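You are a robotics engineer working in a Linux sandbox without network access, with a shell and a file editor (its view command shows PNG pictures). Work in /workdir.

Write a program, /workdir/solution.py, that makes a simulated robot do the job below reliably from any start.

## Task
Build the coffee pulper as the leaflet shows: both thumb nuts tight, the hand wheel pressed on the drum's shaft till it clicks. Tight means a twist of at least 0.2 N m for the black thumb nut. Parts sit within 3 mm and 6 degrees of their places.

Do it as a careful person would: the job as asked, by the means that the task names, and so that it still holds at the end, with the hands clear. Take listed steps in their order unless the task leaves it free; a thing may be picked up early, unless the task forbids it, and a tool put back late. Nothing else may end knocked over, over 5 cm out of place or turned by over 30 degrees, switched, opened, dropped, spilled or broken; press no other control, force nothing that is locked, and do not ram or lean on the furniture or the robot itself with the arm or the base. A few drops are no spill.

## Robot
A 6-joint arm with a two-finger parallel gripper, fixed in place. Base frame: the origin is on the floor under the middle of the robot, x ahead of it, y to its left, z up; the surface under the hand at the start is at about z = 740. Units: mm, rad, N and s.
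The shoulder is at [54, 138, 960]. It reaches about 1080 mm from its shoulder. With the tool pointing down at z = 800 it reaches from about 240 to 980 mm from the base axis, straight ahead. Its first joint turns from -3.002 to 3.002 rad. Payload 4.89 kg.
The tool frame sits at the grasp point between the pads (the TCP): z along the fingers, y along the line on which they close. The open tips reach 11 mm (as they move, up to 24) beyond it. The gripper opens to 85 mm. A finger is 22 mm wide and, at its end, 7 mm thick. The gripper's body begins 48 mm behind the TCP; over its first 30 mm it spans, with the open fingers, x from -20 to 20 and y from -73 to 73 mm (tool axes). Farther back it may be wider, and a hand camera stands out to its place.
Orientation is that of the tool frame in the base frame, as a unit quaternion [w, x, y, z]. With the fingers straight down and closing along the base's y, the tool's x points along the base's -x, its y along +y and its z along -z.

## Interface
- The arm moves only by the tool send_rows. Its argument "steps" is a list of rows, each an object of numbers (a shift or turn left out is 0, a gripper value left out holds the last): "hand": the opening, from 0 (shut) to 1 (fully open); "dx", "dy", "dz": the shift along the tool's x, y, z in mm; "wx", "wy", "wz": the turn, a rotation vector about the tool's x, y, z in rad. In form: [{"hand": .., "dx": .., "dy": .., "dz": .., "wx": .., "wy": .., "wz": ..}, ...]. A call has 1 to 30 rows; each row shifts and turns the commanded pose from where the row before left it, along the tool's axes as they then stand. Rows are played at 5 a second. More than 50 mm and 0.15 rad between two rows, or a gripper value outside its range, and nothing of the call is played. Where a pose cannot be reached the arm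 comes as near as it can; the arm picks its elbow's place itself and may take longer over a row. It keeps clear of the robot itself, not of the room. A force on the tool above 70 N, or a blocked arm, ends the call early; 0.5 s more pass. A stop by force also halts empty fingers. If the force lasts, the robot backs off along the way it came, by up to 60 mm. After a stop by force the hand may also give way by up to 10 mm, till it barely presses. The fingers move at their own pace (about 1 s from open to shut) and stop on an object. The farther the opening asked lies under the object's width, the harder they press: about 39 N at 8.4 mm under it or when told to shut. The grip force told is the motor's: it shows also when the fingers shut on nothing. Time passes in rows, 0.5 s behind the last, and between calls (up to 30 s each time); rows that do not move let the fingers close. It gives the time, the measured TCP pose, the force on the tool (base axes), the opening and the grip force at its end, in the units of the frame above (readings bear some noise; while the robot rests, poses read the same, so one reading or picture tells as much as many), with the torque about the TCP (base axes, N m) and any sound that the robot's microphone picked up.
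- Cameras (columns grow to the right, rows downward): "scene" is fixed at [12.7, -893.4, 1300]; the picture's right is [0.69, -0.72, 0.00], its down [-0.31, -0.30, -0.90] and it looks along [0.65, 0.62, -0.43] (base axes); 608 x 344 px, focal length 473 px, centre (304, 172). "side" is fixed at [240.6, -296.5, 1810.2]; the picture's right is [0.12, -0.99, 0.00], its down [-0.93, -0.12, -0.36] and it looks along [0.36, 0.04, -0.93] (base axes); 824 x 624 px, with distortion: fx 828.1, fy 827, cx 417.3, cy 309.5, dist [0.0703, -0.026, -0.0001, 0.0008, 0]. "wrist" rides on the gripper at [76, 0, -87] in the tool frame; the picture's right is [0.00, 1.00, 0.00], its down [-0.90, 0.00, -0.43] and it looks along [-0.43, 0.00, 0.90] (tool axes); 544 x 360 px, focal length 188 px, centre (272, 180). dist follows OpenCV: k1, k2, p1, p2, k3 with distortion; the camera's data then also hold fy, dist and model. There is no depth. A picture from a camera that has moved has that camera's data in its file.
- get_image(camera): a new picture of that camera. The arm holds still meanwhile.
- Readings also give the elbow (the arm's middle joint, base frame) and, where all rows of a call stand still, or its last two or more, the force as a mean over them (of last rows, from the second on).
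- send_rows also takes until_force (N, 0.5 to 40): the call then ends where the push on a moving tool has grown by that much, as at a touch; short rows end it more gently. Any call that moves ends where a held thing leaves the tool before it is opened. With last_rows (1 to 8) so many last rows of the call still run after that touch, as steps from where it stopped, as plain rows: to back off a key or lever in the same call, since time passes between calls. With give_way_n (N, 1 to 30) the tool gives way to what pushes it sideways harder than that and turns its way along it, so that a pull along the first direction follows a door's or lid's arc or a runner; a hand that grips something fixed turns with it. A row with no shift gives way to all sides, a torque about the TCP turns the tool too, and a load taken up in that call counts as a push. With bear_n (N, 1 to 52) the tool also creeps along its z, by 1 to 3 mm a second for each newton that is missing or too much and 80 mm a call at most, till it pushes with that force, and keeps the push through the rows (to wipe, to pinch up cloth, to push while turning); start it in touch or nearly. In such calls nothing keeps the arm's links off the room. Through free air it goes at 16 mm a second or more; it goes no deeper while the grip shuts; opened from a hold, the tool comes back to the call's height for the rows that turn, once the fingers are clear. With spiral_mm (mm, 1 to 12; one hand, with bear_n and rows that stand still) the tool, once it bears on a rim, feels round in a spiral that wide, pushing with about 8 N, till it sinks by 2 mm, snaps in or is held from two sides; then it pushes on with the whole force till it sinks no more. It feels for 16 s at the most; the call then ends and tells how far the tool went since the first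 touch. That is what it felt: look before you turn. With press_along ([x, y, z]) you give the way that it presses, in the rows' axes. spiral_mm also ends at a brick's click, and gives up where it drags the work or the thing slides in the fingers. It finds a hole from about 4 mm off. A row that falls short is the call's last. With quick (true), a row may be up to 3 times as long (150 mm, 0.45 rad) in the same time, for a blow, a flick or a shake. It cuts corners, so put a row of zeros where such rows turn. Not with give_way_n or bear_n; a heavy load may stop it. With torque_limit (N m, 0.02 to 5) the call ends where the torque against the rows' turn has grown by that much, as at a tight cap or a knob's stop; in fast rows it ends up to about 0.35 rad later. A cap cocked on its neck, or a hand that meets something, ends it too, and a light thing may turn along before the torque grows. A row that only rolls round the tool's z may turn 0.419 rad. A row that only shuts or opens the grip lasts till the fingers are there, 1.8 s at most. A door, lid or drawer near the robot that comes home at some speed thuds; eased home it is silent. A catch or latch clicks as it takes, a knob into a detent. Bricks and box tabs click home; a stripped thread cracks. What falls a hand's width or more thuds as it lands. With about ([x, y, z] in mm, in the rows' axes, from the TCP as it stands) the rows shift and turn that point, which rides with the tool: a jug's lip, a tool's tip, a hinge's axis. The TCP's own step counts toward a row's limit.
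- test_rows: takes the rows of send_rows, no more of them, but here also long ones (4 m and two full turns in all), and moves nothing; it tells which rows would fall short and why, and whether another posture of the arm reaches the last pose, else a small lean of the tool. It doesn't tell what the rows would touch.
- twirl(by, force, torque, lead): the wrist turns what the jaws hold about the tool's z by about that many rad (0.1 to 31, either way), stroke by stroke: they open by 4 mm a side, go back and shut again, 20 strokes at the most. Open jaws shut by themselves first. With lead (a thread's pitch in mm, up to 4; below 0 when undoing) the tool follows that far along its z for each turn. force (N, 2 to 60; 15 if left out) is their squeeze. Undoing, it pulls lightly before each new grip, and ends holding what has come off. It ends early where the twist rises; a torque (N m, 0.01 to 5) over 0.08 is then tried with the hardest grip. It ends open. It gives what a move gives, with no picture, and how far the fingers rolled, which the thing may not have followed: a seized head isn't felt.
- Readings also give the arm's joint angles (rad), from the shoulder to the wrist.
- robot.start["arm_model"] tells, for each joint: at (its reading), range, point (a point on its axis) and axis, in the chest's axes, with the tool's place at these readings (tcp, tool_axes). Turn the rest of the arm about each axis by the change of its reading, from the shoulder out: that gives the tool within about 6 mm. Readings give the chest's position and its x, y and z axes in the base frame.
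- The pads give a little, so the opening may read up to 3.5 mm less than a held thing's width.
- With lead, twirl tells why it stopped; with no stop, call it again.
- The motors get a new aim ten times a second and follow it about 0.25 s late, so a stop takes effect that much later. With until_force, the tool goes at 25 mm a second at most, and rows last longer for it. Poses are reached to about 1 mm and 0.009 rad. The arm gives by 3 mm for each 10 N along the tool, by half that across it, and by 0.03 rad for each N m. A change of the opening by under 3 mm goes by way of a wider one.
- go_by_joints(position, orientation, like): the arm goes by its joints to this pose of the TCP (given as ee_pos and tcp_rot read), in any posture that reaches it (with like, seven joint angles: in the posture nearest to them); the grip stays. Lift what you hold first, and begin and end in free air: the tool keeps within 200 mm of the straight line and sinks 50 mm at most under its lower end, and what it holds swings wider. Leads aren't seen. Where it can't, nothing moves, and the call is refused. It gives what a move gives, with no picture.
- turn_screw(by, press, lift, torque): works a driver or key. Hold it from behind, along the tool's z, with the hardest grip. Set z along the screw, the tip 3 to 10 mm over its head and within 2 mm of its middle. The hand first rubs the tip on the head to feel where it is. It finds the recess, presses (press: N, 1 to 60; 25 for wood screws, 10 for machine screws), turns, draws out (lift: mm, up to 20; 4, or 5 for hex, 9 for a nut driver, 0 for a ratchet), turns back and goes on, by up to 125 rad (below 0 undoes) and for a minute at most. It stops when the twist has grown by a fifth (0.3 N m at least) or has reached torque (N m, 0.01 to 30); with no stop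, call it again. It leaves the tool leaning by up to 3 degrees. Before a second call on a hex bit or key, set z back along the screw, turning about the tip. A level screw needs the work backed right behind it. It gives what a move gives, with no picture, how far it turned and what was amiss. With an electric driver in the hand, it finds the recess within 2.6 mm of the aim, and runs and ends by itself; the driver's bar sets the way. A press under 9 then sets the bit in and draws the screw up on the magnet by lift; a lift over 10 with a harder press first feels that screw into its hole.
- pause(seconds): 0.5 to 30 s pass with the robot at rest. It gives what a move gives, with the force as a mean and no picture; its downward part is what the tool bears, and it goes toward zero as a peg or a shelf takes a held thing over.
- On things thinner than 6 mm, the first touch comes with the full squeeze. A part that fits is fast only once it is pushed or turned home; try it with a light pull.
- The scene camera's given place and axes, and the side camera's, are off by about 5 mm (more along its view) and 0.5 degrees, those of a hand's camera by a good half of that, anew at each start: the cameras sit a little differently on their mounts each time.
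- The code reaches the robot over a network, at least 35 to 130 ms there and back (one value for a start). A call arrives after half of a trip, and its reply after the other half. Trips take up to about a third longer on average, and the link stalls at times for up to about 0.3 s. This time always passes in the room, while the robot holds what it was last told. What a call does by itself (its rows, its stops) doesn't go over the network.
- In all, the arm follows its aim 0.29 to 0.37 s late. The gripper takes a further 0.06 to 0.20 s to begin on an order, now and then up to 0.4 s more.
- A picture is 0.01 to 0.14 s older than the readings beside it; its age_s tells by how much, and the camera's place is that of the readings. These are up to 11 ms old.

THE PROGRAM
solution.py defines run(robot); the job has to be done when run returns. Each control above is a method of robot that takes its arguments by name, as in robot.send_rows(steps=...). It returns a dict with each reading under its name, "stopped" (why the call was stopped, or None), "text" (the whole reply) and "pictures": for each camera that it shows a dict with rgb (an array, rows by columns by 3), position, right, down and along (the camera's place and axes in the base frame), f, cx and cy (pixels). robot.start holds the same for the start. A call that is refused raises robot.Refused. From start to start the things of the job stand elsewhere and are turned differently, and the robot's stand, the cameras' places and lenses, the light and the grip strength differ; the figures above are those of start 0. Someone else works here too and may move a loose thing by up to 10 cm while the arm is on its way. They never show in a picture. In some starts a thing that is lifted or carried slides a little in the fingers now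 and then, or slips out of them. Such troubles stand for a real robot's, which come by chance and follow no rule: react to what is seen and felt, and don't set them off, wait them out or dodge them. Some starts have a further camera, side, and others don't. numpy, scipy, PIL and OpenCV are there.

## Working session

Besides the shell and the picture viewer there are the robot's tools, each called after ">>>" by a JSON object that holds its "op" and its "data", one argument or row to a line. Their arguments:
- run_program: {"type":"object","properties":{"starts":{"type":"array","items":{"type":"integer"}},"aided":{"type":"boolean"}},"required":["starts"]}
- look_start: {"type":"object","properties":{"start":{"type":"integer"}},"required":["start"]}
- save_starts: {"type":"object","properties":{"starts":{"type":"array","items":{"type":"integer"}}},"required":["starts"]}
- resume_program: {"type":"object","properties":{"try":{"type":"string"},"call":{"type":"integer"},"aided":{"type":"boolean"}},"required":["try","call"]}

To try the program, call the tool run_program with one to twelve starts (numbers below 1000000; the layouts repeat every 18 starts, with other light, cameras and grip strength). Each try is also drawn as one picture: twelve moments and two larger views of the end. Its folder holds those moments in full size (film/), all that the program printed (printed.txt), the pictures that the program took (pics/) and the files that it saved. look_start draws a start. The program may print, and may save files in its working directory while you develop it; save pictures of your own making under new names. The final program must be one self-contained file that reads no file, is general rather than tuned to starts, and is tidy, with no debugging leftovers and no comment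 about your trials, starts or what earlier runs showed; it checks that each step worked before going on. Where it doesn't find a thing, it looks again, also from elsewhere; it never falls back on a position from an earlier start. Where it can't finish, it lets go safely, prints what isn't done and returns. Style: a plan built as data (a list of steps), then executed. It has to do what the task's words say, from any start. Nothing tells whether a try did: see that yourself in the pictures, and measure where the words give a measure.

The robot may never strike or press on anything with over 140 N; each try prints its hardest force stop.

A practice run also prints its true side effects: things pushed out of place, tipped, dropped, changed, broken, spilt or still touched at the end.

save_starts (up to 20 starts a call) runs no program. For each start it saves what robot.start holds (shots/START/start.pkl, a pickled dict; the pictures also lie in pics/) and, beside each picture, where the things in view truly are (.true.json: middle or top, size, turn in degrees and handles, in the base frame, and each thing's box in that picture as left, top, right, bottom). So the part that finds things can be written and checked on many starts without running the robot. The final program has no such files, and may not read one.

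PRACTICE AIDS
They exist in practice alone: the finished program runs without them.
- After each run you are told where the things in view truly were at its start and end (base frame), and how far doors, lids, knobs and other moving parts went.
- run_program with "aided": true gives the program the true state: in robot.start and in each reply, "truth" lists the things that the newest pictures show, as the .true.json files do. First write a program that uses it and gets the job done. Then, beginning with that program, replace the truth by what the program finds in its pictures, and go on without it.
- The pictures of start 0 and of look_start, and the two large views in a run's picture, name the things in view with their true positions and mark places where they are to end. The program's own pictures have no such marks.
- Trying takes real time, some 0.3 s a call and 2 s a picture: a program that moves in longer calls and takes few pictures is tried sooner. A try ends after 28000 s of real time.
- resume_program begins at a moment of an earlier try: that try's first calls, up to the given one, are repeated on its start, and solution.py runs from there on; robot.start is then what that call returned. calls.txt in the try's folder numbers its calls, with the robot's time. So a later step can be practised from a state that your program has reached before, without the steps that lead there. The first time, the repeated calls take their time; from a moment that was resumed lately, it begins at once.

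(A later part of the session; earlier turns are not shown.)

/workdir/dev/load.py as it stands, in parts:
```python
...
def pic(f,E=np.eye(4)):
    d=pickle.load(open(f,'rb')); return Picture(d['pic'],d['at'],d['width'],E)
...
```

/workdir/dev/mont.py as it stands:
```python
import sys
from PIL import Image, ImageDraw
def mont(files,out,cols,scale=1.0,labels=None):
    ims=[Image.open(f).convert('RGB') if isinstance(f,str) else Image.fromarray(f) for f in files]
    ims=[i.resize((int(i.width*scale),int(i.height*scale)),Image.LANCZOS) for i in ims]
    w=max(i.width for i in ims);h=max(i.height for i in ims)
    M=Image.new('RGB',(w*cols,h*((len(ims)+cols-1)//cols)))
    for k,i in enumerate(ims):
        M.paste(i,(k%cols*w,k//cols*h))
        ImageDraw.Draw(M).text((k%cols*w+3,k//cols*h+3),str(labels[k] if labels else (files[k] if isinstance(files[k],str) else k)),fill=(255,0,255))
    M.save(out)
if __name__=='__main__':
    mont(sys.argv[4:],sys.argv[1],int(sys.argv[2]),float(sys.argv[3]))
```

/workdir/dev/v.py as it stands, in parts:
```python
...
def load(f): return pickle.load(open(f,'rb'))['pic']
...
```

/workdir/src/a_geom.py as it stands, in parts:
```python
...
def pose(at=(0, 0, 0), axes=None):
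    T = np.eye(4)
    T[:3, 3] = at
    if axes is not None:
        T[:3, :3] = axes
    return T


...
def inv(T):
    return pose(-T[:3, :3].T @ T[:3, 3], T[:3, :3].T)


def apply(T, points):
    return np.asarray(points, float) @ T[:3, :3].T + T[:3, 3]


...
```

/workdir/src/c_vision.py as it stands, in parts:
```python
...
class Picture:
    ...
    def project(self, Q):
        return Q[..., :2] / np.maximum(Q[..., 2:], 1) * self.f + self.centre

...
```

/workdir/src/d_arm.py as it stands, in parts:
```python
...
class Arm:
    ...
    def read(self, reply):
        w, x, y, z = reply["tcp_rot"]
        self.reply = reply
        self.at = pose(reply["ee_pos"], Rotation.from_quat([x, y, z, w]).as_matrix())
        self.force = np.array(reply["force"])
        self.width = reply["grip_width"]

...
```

```bash
cd /workdir && cut -c1-420 runs/008_start0/printed.txt | head -30; echo; cut -c1-330 runs/007_start0/printed.txt | head -30; echo; cut -c1-330 runs/010_start0/printed.txt; sed -n '/^def run/,$p' runs/010_start0/solution.py; python3 - <<'E'
import pickle
d=pickle.load(open('/workdir/shots/3/start.pkl','rb')); print(d['arm_model']['range'])
E
```

```text
nut0 down t=110.0 [-0.2  0.3 -0.4] [-0.1  0.  -0.1] F=[-0.1, -0.1, -0.1] M=[-0.03, 0.01, -0.03] w=40.2 g=0.1  
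nut0 grip t=112.0 [-0.1  0.4 -0.5] [-0.1  0.  -0.1] F=[0.4, -0.2, 0.0] M=[-0.01, 0.02, -0.03] w=26.2 g=39.2  {'mean force': [0.12, 0.08, 0.14]}
nut0 lift t=113.5  F=[-0.3, -0.3, -0.8] M=[0.03, 0.0, 0.0] w=26.2 g=38.7  
nut0 hover t=122.5 [  0.1   0.  -17.5] [-0.1  0.  -0.1] F=[0.4, -0.4, 0.2] M=[0.0, 0.01, 0.03] w=26.2 g=39.2  
nut0 in t=125.4 [ 0.3 -0.5 -6. ] [ 0.   0.  -0.1] F=[-2.1, -0.3, 0.0] M=[-0.01, 0.0, -0.01] w=26.2 g=39.3 stopped in row 11: the force on the tool changed by as much  
nut0 twirl t=190.4 [-0.4 -0.4 -4.1] [ -0.5  -0.5 179.8] F=[0.9, -0.1, 0.3] M=[0.01, -0.02, 0.02] w=39.3 g=0.0  {'mean force': [0.21, -0.27, 0.05], 'fingers rolled': 18.85, 'strokes': 7}
t: 190.4
ee_pos: [599.2, -127.5, 875.4]
tcp_rot: [0.003, 1.0, 0.002, 0.003]
force: [0.9, -0.1, 0.3]
mean force: [0.21, -0.27, 0.05]
moment: [0.01, -0.02, 0.02]
grip_width: 39.3
grasp_force: 0.0
joint angles: [-0.475, 0.316, 0.0, 1.939, 2.262, 1.576, 2.663]
elbow: [183.0, -52.8, 1362.4]
chest position: [0.3, -0.1, 959.9]
chest axes: [[1.0, 0.0, 0.0], [0.0, 1.0, 0.0], [0.0, 0.0, 1.0]]
fingers rolled: 18.85
strokes: 7
[{'name': 'black thumb nut', 'centre': [517.0, -452.0, 752.0], 'size': [27.0, 26.0, 24.0], 'yaw': 144.0, 'tilt': 0, 'foot_top_z': [740.0, 764.0]}, {'name': 'black thumb nut', 'centre': [599.0, -127.0, 847.0], 'size': [27.0, 26.0, 24.0], 'yaw': 35.0, 'tilt': 0, 'foot_top_z': [835.0, 859.0]}]
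nut0 twirl t=253.7 [ 0.4 -0.3 -1.7] [  0.9   0.2 179.2] F=[0.9, 0.3, 0.3] M=[-0.03, -0.02, 0.0] w=38.7 g=0.0  {'mean force': [0.07, -0.07, -0.04], 'fingers rolled': 15.708, 'strokes': 6}
t: 253.7
ee_pos: [598.4, -127.4, 873.0]
tcp_rot: [-0.001, 1.0, 0.007, -0.005]
force: [0.9, 0.3, 0.3]
mean force: [0.07, -0.07, -0.04]
moment: [-0.03, -0.02, 0.0]
grip_width: 38.7
grasp_force: 0.0

touch t=7.8  F=[0.7, 0.2, -0.7] M=[-0.01, 0.02, -0.01] w=0.3 g=30.4 stopped in row 18: the force on the tool changed by as much as was asked; the commanded pose now lies on the row's line, as far along as the tool got {'stopped in row 18': "the force on the tool changed by as much as was asked; the commanded pose now lies on the
763.8
drum down t=18.0 [-1.4  0.1 -0.4] [ 0.2 -0.3  0.1] F=[-0.8, 0.2, -0.7] M=[0.02, -0.02, -0.03] w=68.4 g=0.0  
drum grip t=19.7 [-1.4 -0.1 -0.6] [ 0.2 -0.3  0.1] F=[0.4, 0.3, 0.1] M=[-0.03, 0.03, 0.01] w=55.7 g=38.0  {'mean force': [-0.19, 0.17, -0.09]}
drum lift t=21.2  F=[0.6, 0.0, -4.7] M=[0.0, -0.02, -0.01] w=55.7 g=37.6  
drum hover t=33.4 [  0.1  11.7 -13.4] [0.3 0.3 0.4] F=[0.8, 1.0, -4.1] M=[-0.06, 0.0, 0.01] w=56.0 g=37.4  
drum in t=36.6 [-0.1 -0.6  1. ] [0.1 0.  0.4] F=[-1.9, 1.3, -2.4] M=[0.04, -0.1, -0.07] w=56.0 g=37.2 stopped in row 11: the force on the tool changed by as much as was asked; the commanded pose now lies on the row's line, as far along as the tool got {'stopped in row 11': "the force on the tool changed by as much as was asked; 
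drum open t=38.0 [-0.4 -1.2  0.4] [0.1 0.  0.4] F=[0.3, 0.4, -0.4] M=[0.0, -0.02, 0.0] w=59.9 g=0.2  {'mean force': [-0.62, 0.25, -0.78]}
out t=40.0  F=[-0.3, 0.3, 0.2] M=[-0.02, 0.01, -0.02] w=59.9 g=0.0  
cap0 down t=48.0 [-0.8 -0.3 -0.2] [-0.3  0.1 -0.2] F=[-0.3, 0.1, 0.2] M=[-0.05, 0.01, -0.01] w=73.9 g=0.1  
cap0 grip t=49.6 [-0.8 -0.3 -0.4] [-0.3  0.1 -0.2] F=[-0.4, 0.3, 2.1] M=[0.0, 0.0, 0.03] w=63.8 g=38.2  {'mean force': [-0.09, 0.13, 1.23]}
cap0 lift t=51.1  F=[0.2, -0.6, -0.9] M=[0.04, 0.0, 0.01] w=63.8 g=38.5  
cap0 hover t=60.0 [ -0.    0.2 -28.4] [-0.1 -0.  -0.2] F=[-0.6, 0.1, -0.8] M=[0.01, -0.01, 0.0] w=63.8 g=37.8  {'mean force': [0.07, 0.1, -0.93]}
cap0 in t=64.0 [0.1 0.2 0.1] [-0.3 -0.1 -0.2] F=[-1.8, 0.4, 4.7] M=[-0.04, -0.05, 0.0] w=63.8 g=38.1  
cap0 open t=65.8 [0.1 0.2 0.1] [-0.2 -0.1 -0.2] F=[0.1, 0.4, -0.5] M=[-0.02, 0.0, 0.02] w=69.6 g=0.2  {'mean force': [-0.3, 0.16, -0.26]}
cap1 down t=81.0 [ 1.  -0.4 -0.1] [-0.  -0.2  0. ] F=[0.5, -0.3, -0.1] M=[-0.01, -0.03, 0.04] w=74.5 g=0.1  
cap1 grip t=83.1 [ 0.9 -0.3 -0.3] [-0.  -0.2  0. ] F=[0.5, 0.2, -0.2] M=[-0.04, -0.05, 0.01] w=63.9 g=38.5  {'mean force': [-0.12, -0.15, 0.11]}
cap1 lift t=84.6  F=[-0.2, 0.0, -0.6] M=[0.0, -0.01, 0.01] w=63.9 g=38.5  
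cap1 hover t=92.0 [  0.1   0.4 -28.4] [-0.   0.1  0.1] F=[-0.6, 0.0, -0.5] M=[-0.03, -0.01, 0.06] w=63.9 g=37.9  
cap1 in t=96.0 [ 0.2 -0.4 -0.1] [ 0.  0. -0.] F=[-2.8, 1.4, 4.6] M=[0.04, -0.04, -0.01] w=63.9 g=38.3  
cap1 open t=97.9 [ 0.2 -0.4 -0.2] [-0.   0.1  0.1] F=[-0.4, 0.7, 0.2] M=[0.0, -0.04, -0.01] w=69.2 g=0.1  {'mean force': [-0.36, -0.04, -0.18]}
[{'name': 'pulper frame', 'centre': [569.0, -200.0, 799.0], 'size': [168.0, 140.0, 118.0], 'yaw': 36.0, 'tilt': 0, 'foot_top_z': [740.0, 858.0]}, {'name': 'copper drum', 'centre': [573.0, -174.0, 813.0], 'size': [56.0, 56.0, 176.0], 'yaw': 126.0, 'tilt': 90, 'foot_top_z': [775.0, 852.0]}, {'name': 'breast plate', 'centre': [738.

wheel down t=111.6 [-0.3  0.3 -0. ] [-0.   0.1 -0.1] F=[0.1, -0.3, -0.5] M=[-0.01, -0.01, 0.02] w=36.4 g=0.1  
wheel grip t=113.5 [-0.3  0.3 -0. ] [-0.   0.1 -0.1] F=[0.0, 0.2, 1.2] M=[0.04, 0.12, -0.04] w=26.1 g=38.9  {'mean force': [-0.24, 0.08, 0.15]}
wheel lift t=115.0  F=[-0.2, 0.0, -1.9] M=[0.01, -0.04, 0.02] w=26.1 g=38.6  
wheeldown hover t=123.1 [ 0.3 -0.1 -4.7] [-0.1  0.   0.2] F=[0.1, 0.4, -1.5] M=[-0.02, 0.03, -0.01] w=26.1 g=38.6  
wheeldown in t=125.0 [ 0.3 -0.2 -0. ] [-0.1  0.   0.2] F=[-0.7, 1.0, 1.1] M=[-0.04, 0.06, -0.02] w=26.1 g=39.1 stopped in row 4: the force on the tool changed by as much a 
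wheeldown open t=126.6 [ 0.3 -0.2 -0. ] [-0.1  0.   0.2] F=[0.3, 0.8, 0.7] M=[-0.04, -0.03, -0.01] w=36.0 g=0.0  {'mean force': [-0.1, 0.22, 0.07]}
[('hand wheel', [610.0, -445.0, 775.0], 0.0, 0)]
w2 down t=138.2 [-0.5 -0.  -1. ] [ 0.1 -0.2 -0.4] F=[-0.3, 0.2, -0.7] M=[-0.01, 0.01, 0.04] w=36.3 g=0.0  
w2 grip t=139.9 [-0.6 -0.  -1.1] [ 0.1 -0.2 -0.4] F=[0.2, 0.2, 0.4] M=[-0.03, -0.02, -0.02] w=18.0 g=38.6  {'mean force': [-0.12, -0.02, -0.04]}
w2 lift t=141.5  F=[0.2, -0.5, -1.0] M=[0.02, -0.05, 0.02] w=18.0 g=38.6  
[('hand wheel', [610.0, -444.0, 816.0], 0.0, 0)]
w hover t=155.6 [ 24.5   0.3 -12.6] [-0.  -0.2 -0.1] F=[0.8, 0.0, -0.5] M=[0.0, 0.02, 0.04] w=18.0 g=38.5  
[('hand wheel', [671.0, -102.0, 813.0], -115.0, 90)]
[111.4  -0.7  74. ] [-0.7 -0.5 -1.3]  t=157.2  F=[-0.3, -0.8, -1.3] M=[0.01, -0.03, 0.01] w=18.0 g=38.8  
[110.4  -0.8  73.6] [-0.2  0.4 -2.7]  t=158.5  F=[-0.4, 0.2, -2.7] M=[0.04, 0.01, -0.03] w=18.0 g=39.1  
[108.3  -1.1  74. ] [ 0.  -0.5 -0.9]  t=159.8  F=[0.3, -0.4, -0.9] M=[0.01, -0.03, -0.03] w=18.0 g=38.4  
[106.4  -1.4  74.3] [ 0.1 -0.6 -1.3]  t=161.1  F=[0.4, -0.4, -1.3] M=[-0.02, -0.01, -0.03] w=18.0 g=38.7  
[104.4  -0.8  74.1] [ 0.1 -0.3 -1.6]  t=162.4  F=[0.3, -0.2, -1.6] M=[0.04, -0.03, 0.03] w=18.0 g=38.9  
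[102.1  -0.9  74.8] [-1.3  0.5 -1.4]  t=163.8  F=[-1.3, -0.4, -1.4] M=[0.04, -0.04, -0.05] w=18.0 g=38.9  
[99.8 -0.1 74.1] [ 0.1  0.5 -1.7]  t=165.1  F=[-0.2, 0.5, -1.7] M=[0.01, -0.02, 0.01] w=18.0 g=38.8  
[98.  -0.2 74.4] [ 0.3 -0.5 -2.8]  t=166.4  F=[0.5, -0.2, -2.8] M=[0.06, -0.06, 0.02] w=18.0 g=38.8  
[96.1 -0.3 74.6] [ 0.5  0.9 -3.2]  t=167.7  F=[-0.1, 1.0, -3.2] M=[0.08, -0.07, 0.02] w=18.0 g=38.6  
[94.2 -0.6 74.1] [ 0.   0.4 -3.5]  t=169.0  F=[-0.2, 0.3, -3.5] M=[0.06, -0.11, 0.02] w=18.0 g=38.4  
[92.7 -0.1 74.5] [ 0.9  0.6 -4.2]  t=170.3  F=[0.4, 1.0, -4.2] M=[0.07, -0.06, 0.0] w=18.0 g=38.4  
[90.8 -0.3 74.4] [ 1.1  0.4 -3.9]  t=171.6  F=[0.6, 1.0, -3.9] M=[0.05, -0.09, 0.0] w=18.0 g=38.7  
[88.4 -0.6 74.1] [ 0.6 -0.6 -3.3]  t=172.9  F=[0.8, -0.1, -3.3] M=[0.05, -0.11, 0.04] w=18.0 g=39.2  
[86.6 -0.8 74.2] [ 0.7 -0.  -3.3]  t=174.3  F=[0.6, 0.4, -3.3] M=[0.01, -0.12, -0.02] w=18.0 g=38.7  
[('hand wheel', [649.0, -118.0, 813.0], -98.0, 90)]
[85.2 -0.1 74.1] [ 5.5  0.2 -4.8]  t=175.7  F=[4.3, 3.4, -4.8] M=[0.1, -0.17, -0.05] w=18.0 g=38.7  {'heard': 'snap'}
[('hand wheel', [648.0, -118.0, 813.0], 4.0, 90)]
[85.2 -0.3 74.2] [ 8.7  0.3 -5.5]  t=177.2  F=[6.8, 5.4, -5.5] M=[0.05, -0.09, -0.06] w=18.0 g=38.9  
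[('hand wheel', [648.0, -118.0, 813.0], 2.0, 90)]
[85.2 -0.  74.2] [16.7 -1.9 -7.5]  t=178.6  F=[14.6, 8.4, -7.5] M=[0.09, -0.04, -0.01] w=18.0 g=38.8  
[('hand wheel', [647.0, -118.0, 813.0], 10.0, 90)]
[84.9  0.1 74.1] [25.1 -1.5 -8.5]  t=180.1  F=[21.1, 13.7, -8.5] M=[0.16, -0.17, 0.0] w=18.0 g=38.8  
[('hand wheel', [647.0, -118.0, 813.0], 14.0, 90)]
[83.7  0.2 74.2] [24.1 -0.7 -8.7]  t=181.5  F=[19.8, 13.8, -8.7] M=[0.22, -0.3, -0.01] w=18.0 g=39.6  
[('hand wheel', [647.0, -119.0, 813.0], 20.0, 90)]
[81.6 -0.1 74.1] [25.2  1.  -8.9]  t=182.9  F=[19.7, 15.8, -8.9] M=[0.16, -0.25, -0.05] w=18.0 g=39.1  
[('hand wheel', [645.0, -120.0, 813.0], 27.0, 90)]
[79.3 -0.1 74.1] [ 24.8   0.5 -10.1]  t=184.4  F=[19.7, 15.1, -10.1] M=[0.27, -0.32, 0.02] w=18.0 g=38.7  
[('hand wheel', [644.0, -121.0, 813.0], 25.0, 90)]
[77.5  0.2 74.1] [24.6  1.  -7.8]  t=185.8  F=[19.2, 15.4, -7.8] M=[0.05, -0.14, -0.11] w=18.0 g=38.8  
[('hand wheel', [642.0, -122.0, 813.0], 17.0, 90)]
[('hand wheel', [642.0, -122.0, 813.0], 17.0, 90)]
[('copper drum', [566.0, -179.0, 814.0], 127.0, 90)]
def run(robot):
    a=Arm(robot); a.opening=a.width
    P=shift(609.22,-444.64,749)@turn(Z,-92.69); G=grasp([0,0,20],unit([1,1,0]),-Z,11,26)
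    if a.kin.joints(P@G) is None or a.kin.joints(P@turn(Z,92.69)@G) is None: G=grasp([0,0,20],-unit([1,1,0]),-Z,11,26)
    go(a,shift(z=100)@P@G,930); at=pick(a,'wheel',P@G,26,10); G[:3,3]=(inv(P)@at)[:3,3]; P=P@turn(Z,92.69); place(a,'wheeldown',P@G,5,26,z=800,rel=10); a.line(shift(z=70)@a.aim,10); tr(robot,'wheel')
    e=math.radians(28); ap=np.array([math.cos(e),0,-math.sin(e)]); G=grasp([43,0,34],Y,ap,12,18)
    if G[2,0]<0: G=grasp([43,0,34],-Y,ap,12,18)
    a.opening=36; assert go(a,P@G@shift(z=-50),900); snap(a,'wheel2_pre'); a.line(P@G,4,until_force=10); log(a,'w2 down',P@G); a.grip(0); log(a,'w2 grip',P@G); G=inv(P)@a.at; a.line(shift(z=40)@a.aim,10); log(a,'w2 lift'); snap(a,'wheel2_held'); tr(robot,'wheel')
    T=F@shift(86,0,74)@turn(Y,90)@G; d=F[:3,0]; H=pose(d*28)@T
    assert go(a,pose(d*15)@H,1000); a.line(H,5); settle(a,H); log(a,'w hover',T); snap(a,'wheel_hover'); tr(robot,'wheel')
    for k in range(22):
        a.line(pose(-d*2)@a.aim,1); print((inv(F)@a.at@inv(G))[:3,3].round(1),(a.force@F[:3,:3]).round(1),end=' '); log(a,'')
        if k>12: tr(robot,'wheel')
        if np.linalg.norm(a.force)>30: break
    snap(a,'wheel_in'); tr(robot,'wheel'); tr(robot,'drum')
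[[-2.96706, 2.96706], [-1.65806, 1.95477], [0.0, 0.0], [0.03491, 2.86234], [-1.15192, 4.76475], [-2.96706, 2.96706], [-3.05433, 3.05433]]
```

```bash
cd /workdir && grep -n -E "twirl|stopped|rolled|strokes|heard|twist" runs/008_start0/printed.txt | cut -c1-420 | sed -n 4,30p; cat runs/008_start0/calls.txt | tail -32 | cut -c1-200 | head -20; cut -c1-260 runs/009_start0/printed.txt | head -20
```

```text
20:strokes: 7
22:nut0 twirl t=253.7 [ 0.4 -0.3 -1.7] [  0.9   0.2 179.2] F=[0.9, 0.3, 0.3] M=[-0.03, -0.02, 0.0] w=38.7 g=0.0  {'mean force': [0.07, -0.07, -0.04], 'fingers rolled': 15.708, 'strokes': 6}
35:fingers rolled: 15.708
36:strokes: 6
38:nut0 twirl t=288.5 [ 0.4 -0.1 -1.3] [ 0.2  0.3 30. ] F=[0.3, 0.2, -0.5] M=[-0.01, -0.03, -0.01] w=38.7 g=0.1 the twist at the wrist rose to the torque asked for {'mean force': [0.08, -0.07, -0.03], 'fingers rolled': 3.543, 'strokes': 4}
51:fingers rolled: 3.543
52:strokes: 4
53:stopped: the twist at the wrist rose to the torque asked for
59:nut1 in t=310.3 [-0.4 -0.4 -6. ] [-0.1  0.   0.2] F=[0.7, -1.2, 0.4] M=[0.03, 0.03, 0.0] w=25.5 g=38.2 stopped in row 10: the force on the tool changed by as much  
60:nut1 twirl t=375.9 [ 0.5 -0.3 -3.1] [  -1.5    0.9 -170.2] F=[0.3, 0.0, 0.0] M=[0.0, 0.01, -0.01] w=38.6 g=0.0  {'mean force': [-0.01, 0.11, 0.04], 'fingers rolled': 19.024, 'strokes': 7}
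73:fingers rolled: 19.024
74:strokes: 7
76:nut1 twirl t=439.6 [ 0.7 -0.6 -2.4] [  -1.5   -0.5 -170.2] F=[0.4, -0.3, 0.7] M=[0.0, 0.0, 0.0] w=38.6 g=0.0  {'mean force': [-0.06, -0.32, -0.3], 'fingers rolled': 15.708, 'strokes': 6}
89:fingers rolled: 15.708
90:strokes: 6
92:nut1 twirl t=474.6 [ 0.4 -0.5 -2.4] [ 0.   1.  27.3] F=[0.6, -1.0, 0.2] M=[0.0, -0.01, -0.01] w=38.6 g=0.1 the twist at the wrist rose to the torque asked for {'mean force': [0.11, -0.01, -0.17], 'fingers rolled': 3.159, 'strokes': 4}
105:fingers rolled: 3.159
106:strokes: 4
107:stopped: the twist at the wrist rose to the torque asked for
87 253.8 s get_image
88 253.9 s get_image
89 288.5 s twirl
90 288.6 s get_image
91 288.8 s get_image
92 290.5 s send_rows
93 293.4 s send_rows
94 293.5 s get_image
95 294.8 s send_rows
96 295.9 s send_rows
97 297.1 s send_rows
98 298.6 s send_rows
99 300.1 s send_rows
100 301.8 s send_rows
101 301.9 s get_image
102 304.9 s send_rows
103 306.4 s send_rows
104 307.5 s send_rows
105 307.6 s get_image
106 310.3 s send_rows
plate down t=108.7 [ 0.4 -0.3 -0.1] [ 0.1  0.1 -0. ] F=[-0.5, -0.5, -0.8] M=[-0.03, 0.02, -0.01] w=23.8 g=0.1  
plate grip t=110.4 [ 0.4 -0.3 -0.2] [ 0.1  0.1 -0. ] F=[-0.2, 0.3, -0.6] M=[-0.01, -0.01, 0.02] w=10.2 g=39.2  {'mean force': [0.05, -0.05, -0.03]}
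plate lift t=111.9  F=[-0.2, 0.0, -2.7] M=[0.0, -0.01, 0.0] w=10.2 g=38.5  
plate hover t=120.3 [ -0.1   0.1 -56. ] [-0.1  0.1 -0.2] F=[0.8, -0.2, -1.3] M=[0.0, 0.0, -0.03] w=10.2 g=39.6  
plate in t=127.3 [ 0.   1.  -0.4] [ 0.1  0.1 -0. ] F=[0.3, 0.8, -2.1] M=[-0.02, -0.01, 0.0] w=10.2 g=38.6 stopped in row 30: the force on the tool changed by as much  
plate open t=128.7 [ 0.   1.  -0.6] [ 0.1  0.1 -0. ] F=[-0.2, 0.4, -0.1] M=[-0.03, -0.02, 0.01] w=15.6 g=0.0  {'mean force': [0.27, 0.05, -0.65]}
[('breast plate', [582.0, -216.0, 808.0], 36.0, 0)]
chute down t=141.3 [ 0.5 -0.   0.4] [ 0.3 -0.1 -0.1] F=[-0.8, -0.4, 0.3] M=[0.04, 0.01, 0.04] w=68.3 g=0.1  
chute grip t=143.1 [ 0.5 -0.   0.2] [ 0.3  0.  -0.1] F=[-0.8, -0.5, 0.1] M=[-0.04, 0.04, -0.01] w=55.8 g=37.5  {'mean force': [-0.16, 0.01, 0.09]}
chute lift t=144.6  F=[0.2, -0.4, -0.9] M=[-0.01, -0.01, -0.01] w=55.8 g=37.9  
chute hover t=158.0 [  3.4   0.  -13.9] [ 0.  -0.6 -0.1] F=[4.1, -14.9, 14.2] M=[-0.04, 0.06, 0.11] w=55.8 g=37.8  
chute in t=160.5 [ 0.9  0.2 -2. ] [ 0.1 -0.4 -0.1] F=[1.3, -0.9, 0.9] M=[-0.06, 0.0, 0.0] w=55.8 g=37.1 stopped in row 9: the force on the tool changed by as much a 
chute open t=161.9 [ 0.8  0.1 -2.1] [ 0.1 -0.4 -0.1] F=[-0.9, 0.4, -0.8] M=[-0.02, 0.01, -0.02] w=61.3 g=0.0  {'mean force': [0.05, 0.03, 0.09]}
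[('bean chute', [602.0, -244.0, 776.0], 37.0, 42)]
unreachable [ 770.17880398 -563.89072637  857.2       ]
hopper down t=175.2 [ -1.1  -1.1 -13.2] [0.4 0.2 0.1] F=[-1.3, 0.9, 1.3] M=[-0.01, -0.03, 0.01] w=28.1 g=0.0 stopped in row 4: the force on the tool changed by as much a 
hopper grip t=176.7 [ -0.7  -0.3 -13.5] [-0.   0.2  0.1] F=[0.5, -0.7, 2.8] M=[0.0, -0.02, -0.02] w=0.0 g=30.4  {'mean force': [0.2, 0.02, 2.9]}
hopper lift t=178.1  F=[-0.3, -0.1, -0.2] M=[-0.03, 0.04, 0.03] w=0.0 g=30.5  
unreachable [ 567.28576112 -196.27892635  960.7       ]
hopper hover t=204.3 [ -0.3   0.9 -19.3] [-0.7 -0.4  0.1] F=[-0.5, 0.1, -0.4] M=[0.03, 0.01, -0.05] w=0.0 g=30.4  
```

```bash
cd /workdir && cat > /tmp/a.py <<'E'
exec(open('/workdir/dev/load.py').read())
fs=['runs/007_start0/drum_pre','runs/007_start0/drum_hover','runs/007_start0/cap0_hover','runs/008_start0/nut0_hover','runs/009_start0/plate_hover','runs/009_start0/chute_hover','runs/009_start0/hopper_pre','runs/009_start0/hopper_hover','runs/010_start0/wheel_hover','runs/009_start0/plate_pre','runs/009_start0/chute_pre','runs/009_start0/wheel_pre']
mont([pic('/workdir/'+f+'.pkl').rgb for f in fs],'/tmp/m.png',3,1.0,labels=[f.split('/')[-1] for f in fs])
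E
python3 /tmp/a.py
```

```text
(no output)
```

View /tmp/m.png

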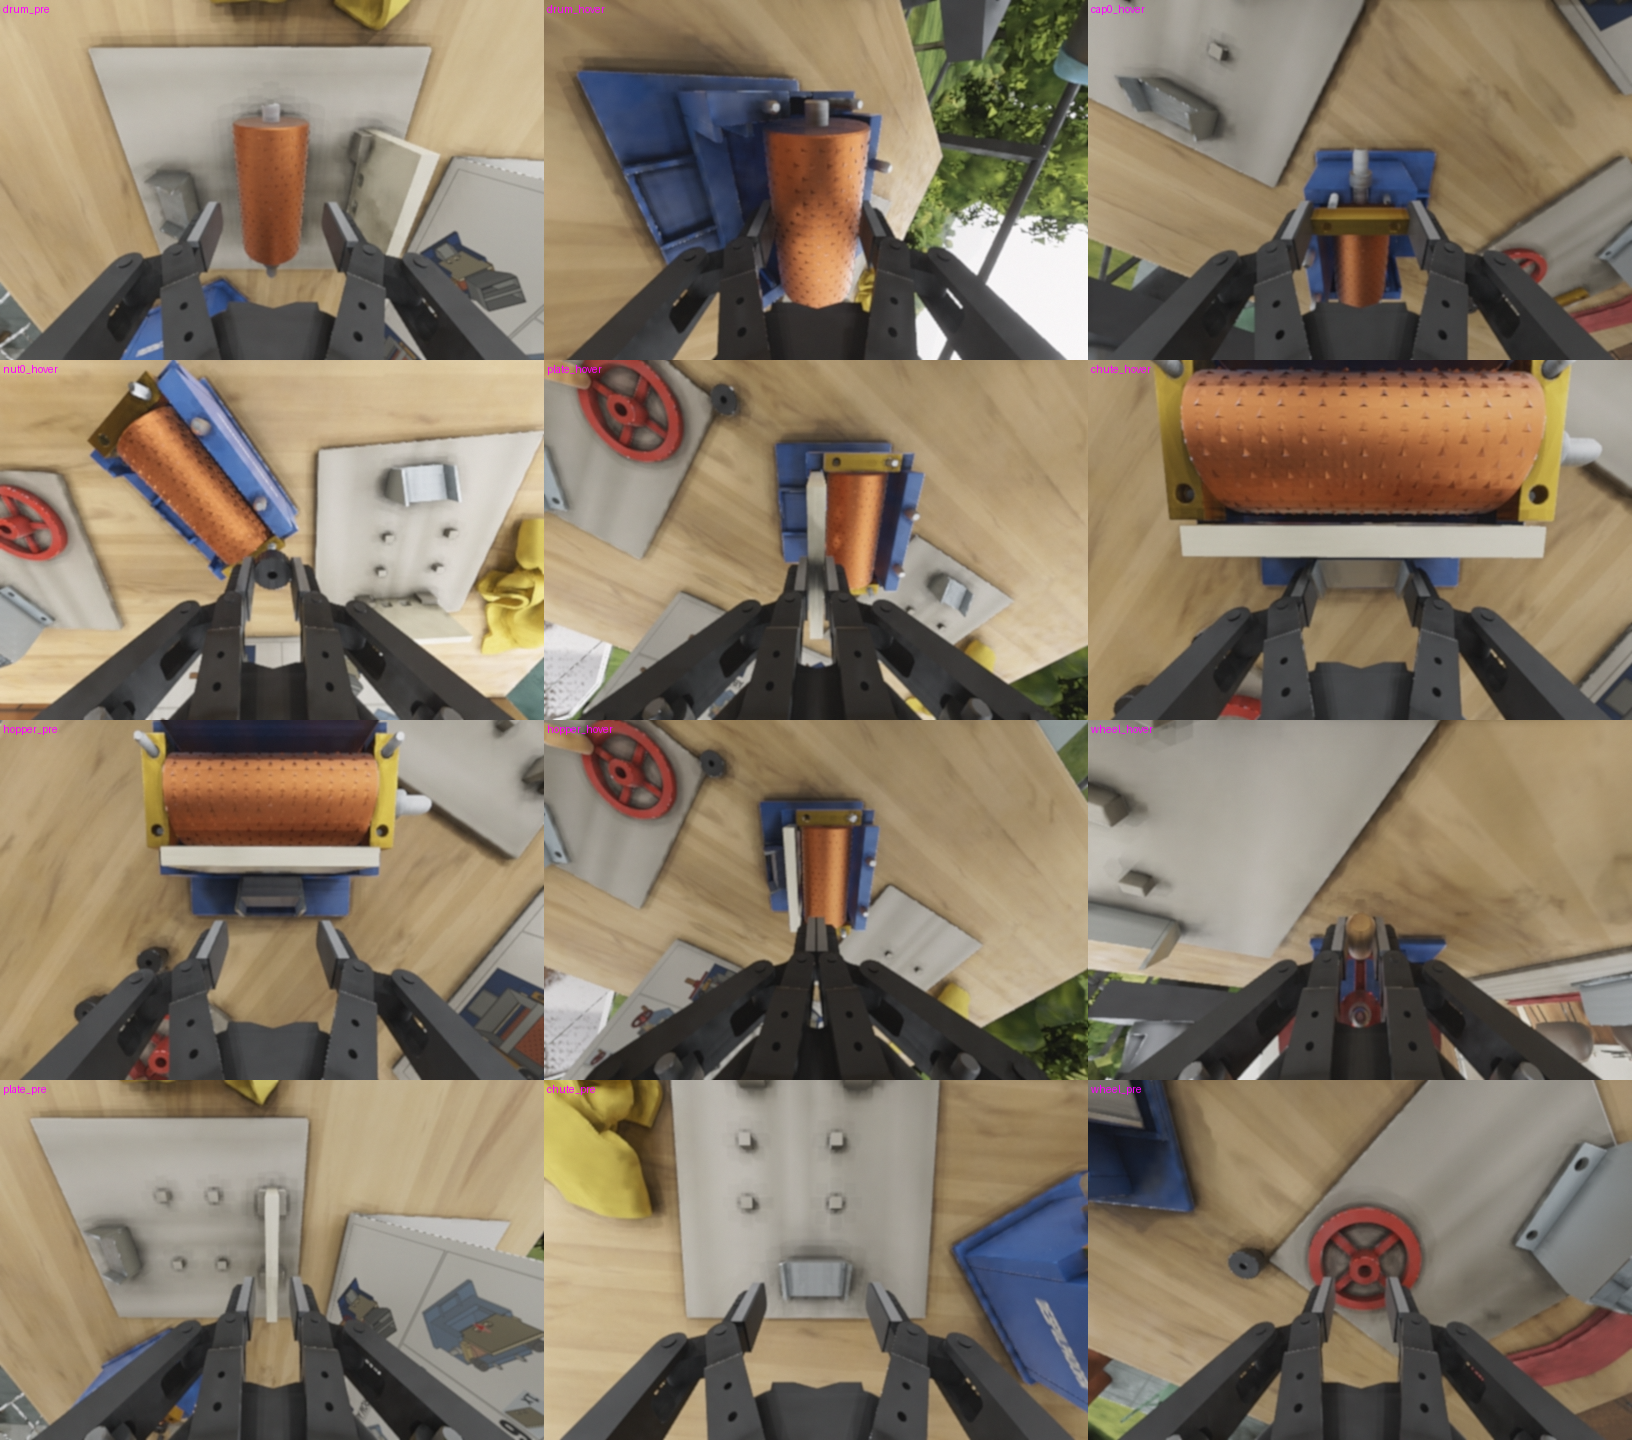

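```bash
cd /workdir && cat > /tmp/a.py <<'E'
exec(open('/workdir/dev/load.py').read())
G=pickle.load(open('/workdir/dev/gt.pkl','rb')); P=dict(G[0][1])['plate']
ims=[]
for k in range(5):
    p=pic(f'/workdir/runs/003_start0/plate{k}.pkl'); uv=p.project(apply(inv(p.camera)@P,[0,0,36])).astype(int)
    im=cv2.getRectSubPix(p.rgb,(200,140),tuple(map(float,uv))); ims.append(im); print(k,apply(inv(P),p.camera[:3,3]).round())
mont(ims,'/tmp/m.png',3,2.5)
E
python3 /tmp/a.py; ls runs/002_start0 /tmp/*.png | head -50
```

```text
/tmp/m.png

runs/002_start0:
a0.pkl
calls.txt
film
film.png
frame0.pkl
frame1.pkl
frame2.pkl
frame3.pkl
frame4.pkl
frame5.pkl
frame6.pkl
leaf00.pkl
leaf01.pkl
leaf02.pkl
leaf03.pkl
leaf10.pkl
leaf11.pkl
leaf12.pkl
leaf13.pkl
leaf20.pkl
leaf21.pkl
leafall.pkl
pics
printed.txt
solution.pyTraceback (most recent call last):
  File "/tmp/a.py", line 5, in <module>
    p=pic(f'/workdir/runs/003_start0/plate{k}.pkl'); uv=p.project(apply(inv(p.camera)@P,[0,0,36])).astype(int)
  File "<string>", line 5, in pic
KeyError: 'at'
```

View /tmp/m.png

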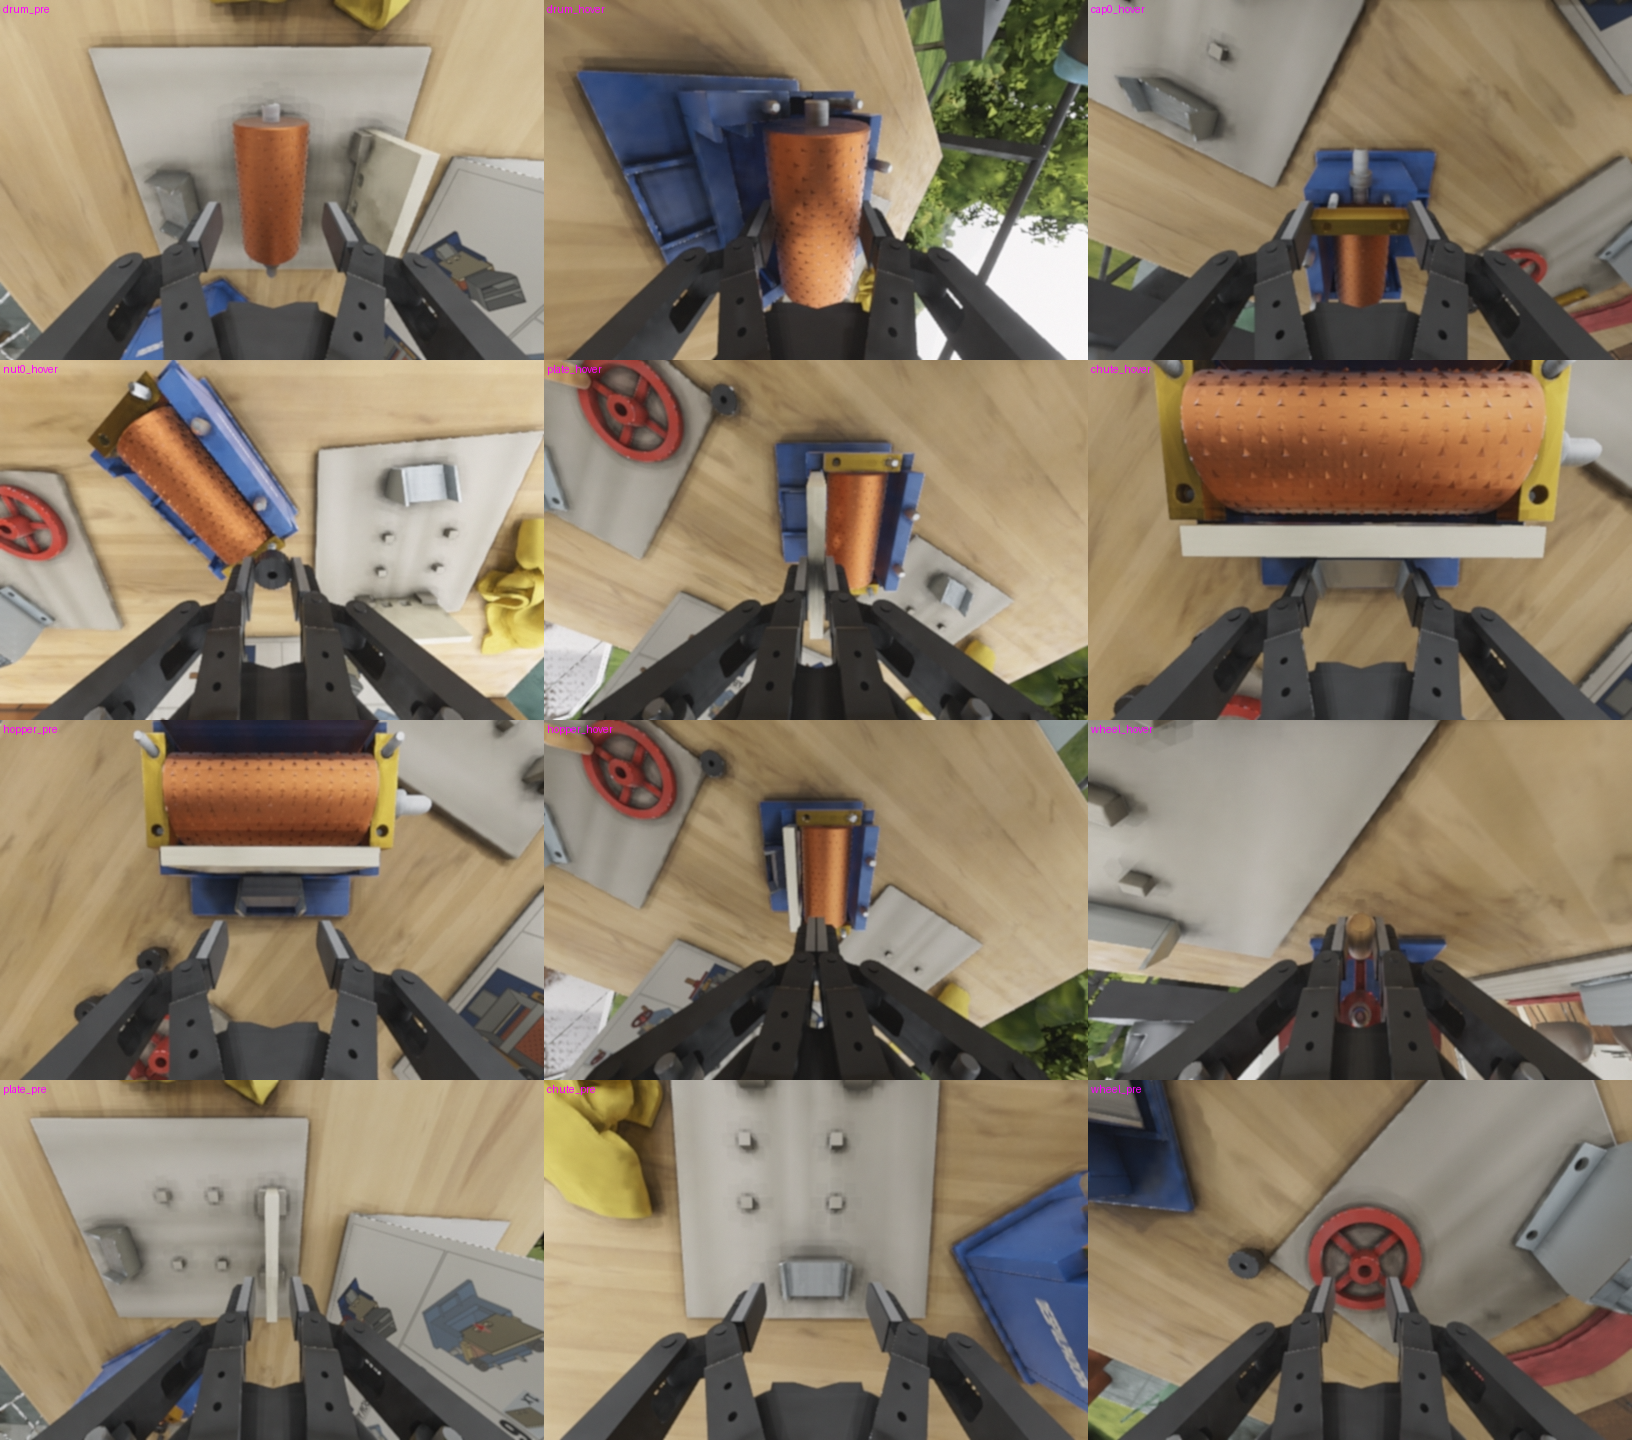

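```bash
cd /workdir && cat dev/v.py; cat > /tmp/a.py <<'E'
exec(open('/workdir/dev/load.py').read())
G=pickle.load(open('/workdir/dev/gt.pkl','rb')); P=dict(G[0][1])['plate']
ims=[]
for k in range(5):
    d=pickle.load(open(f'/workdir/runs/003_start0/plate{k}.pkl','rb')); d=d.get('pic',d); d=d['pictures']['wrist'] if 'pictures' in d else d
    C=pose(d['position'],np.stack([d['right'],d['down'],d['along']],1)); Q=apply(inv(C)@P,[0,0,36]); uv=Q[:2]/Q[2]*d['f']+[d['cx'],d['cy']]
    im=cv2.getRectSubPix(np.ascontiguousarray(d['rgb'],np.uint8),(200,140),tuple(map(float,uv))); ims.append(im); print(k,apply(inv(P),C[:3,3]).round())
mont(ims,'/tmp/m2.png',3,2.5)
E
python3 /tmp/a.py
```

```text
import pickle,sys,numpy as np,cv2
sys.path.insert(0,'/workdir/dev')
from mont import mont
def load(f): return pickle.load(open(f,'rb'))['pic']
if __name__=='__main__':
    fs=sys.argv[4:]
    mont([load(f)['rgb'] for f in fs],sys.argv[1],int(sys.argv[2]),float(sys.argv[3]),[f.split('/')[-1] for f in fs])
0 [107.   3. 166.]
1 [ 67. -82. 167.]
2 [  -0. -105.  166.]
3 [-107.   -0.  166.]
4 [-76.  73. 165.]
```

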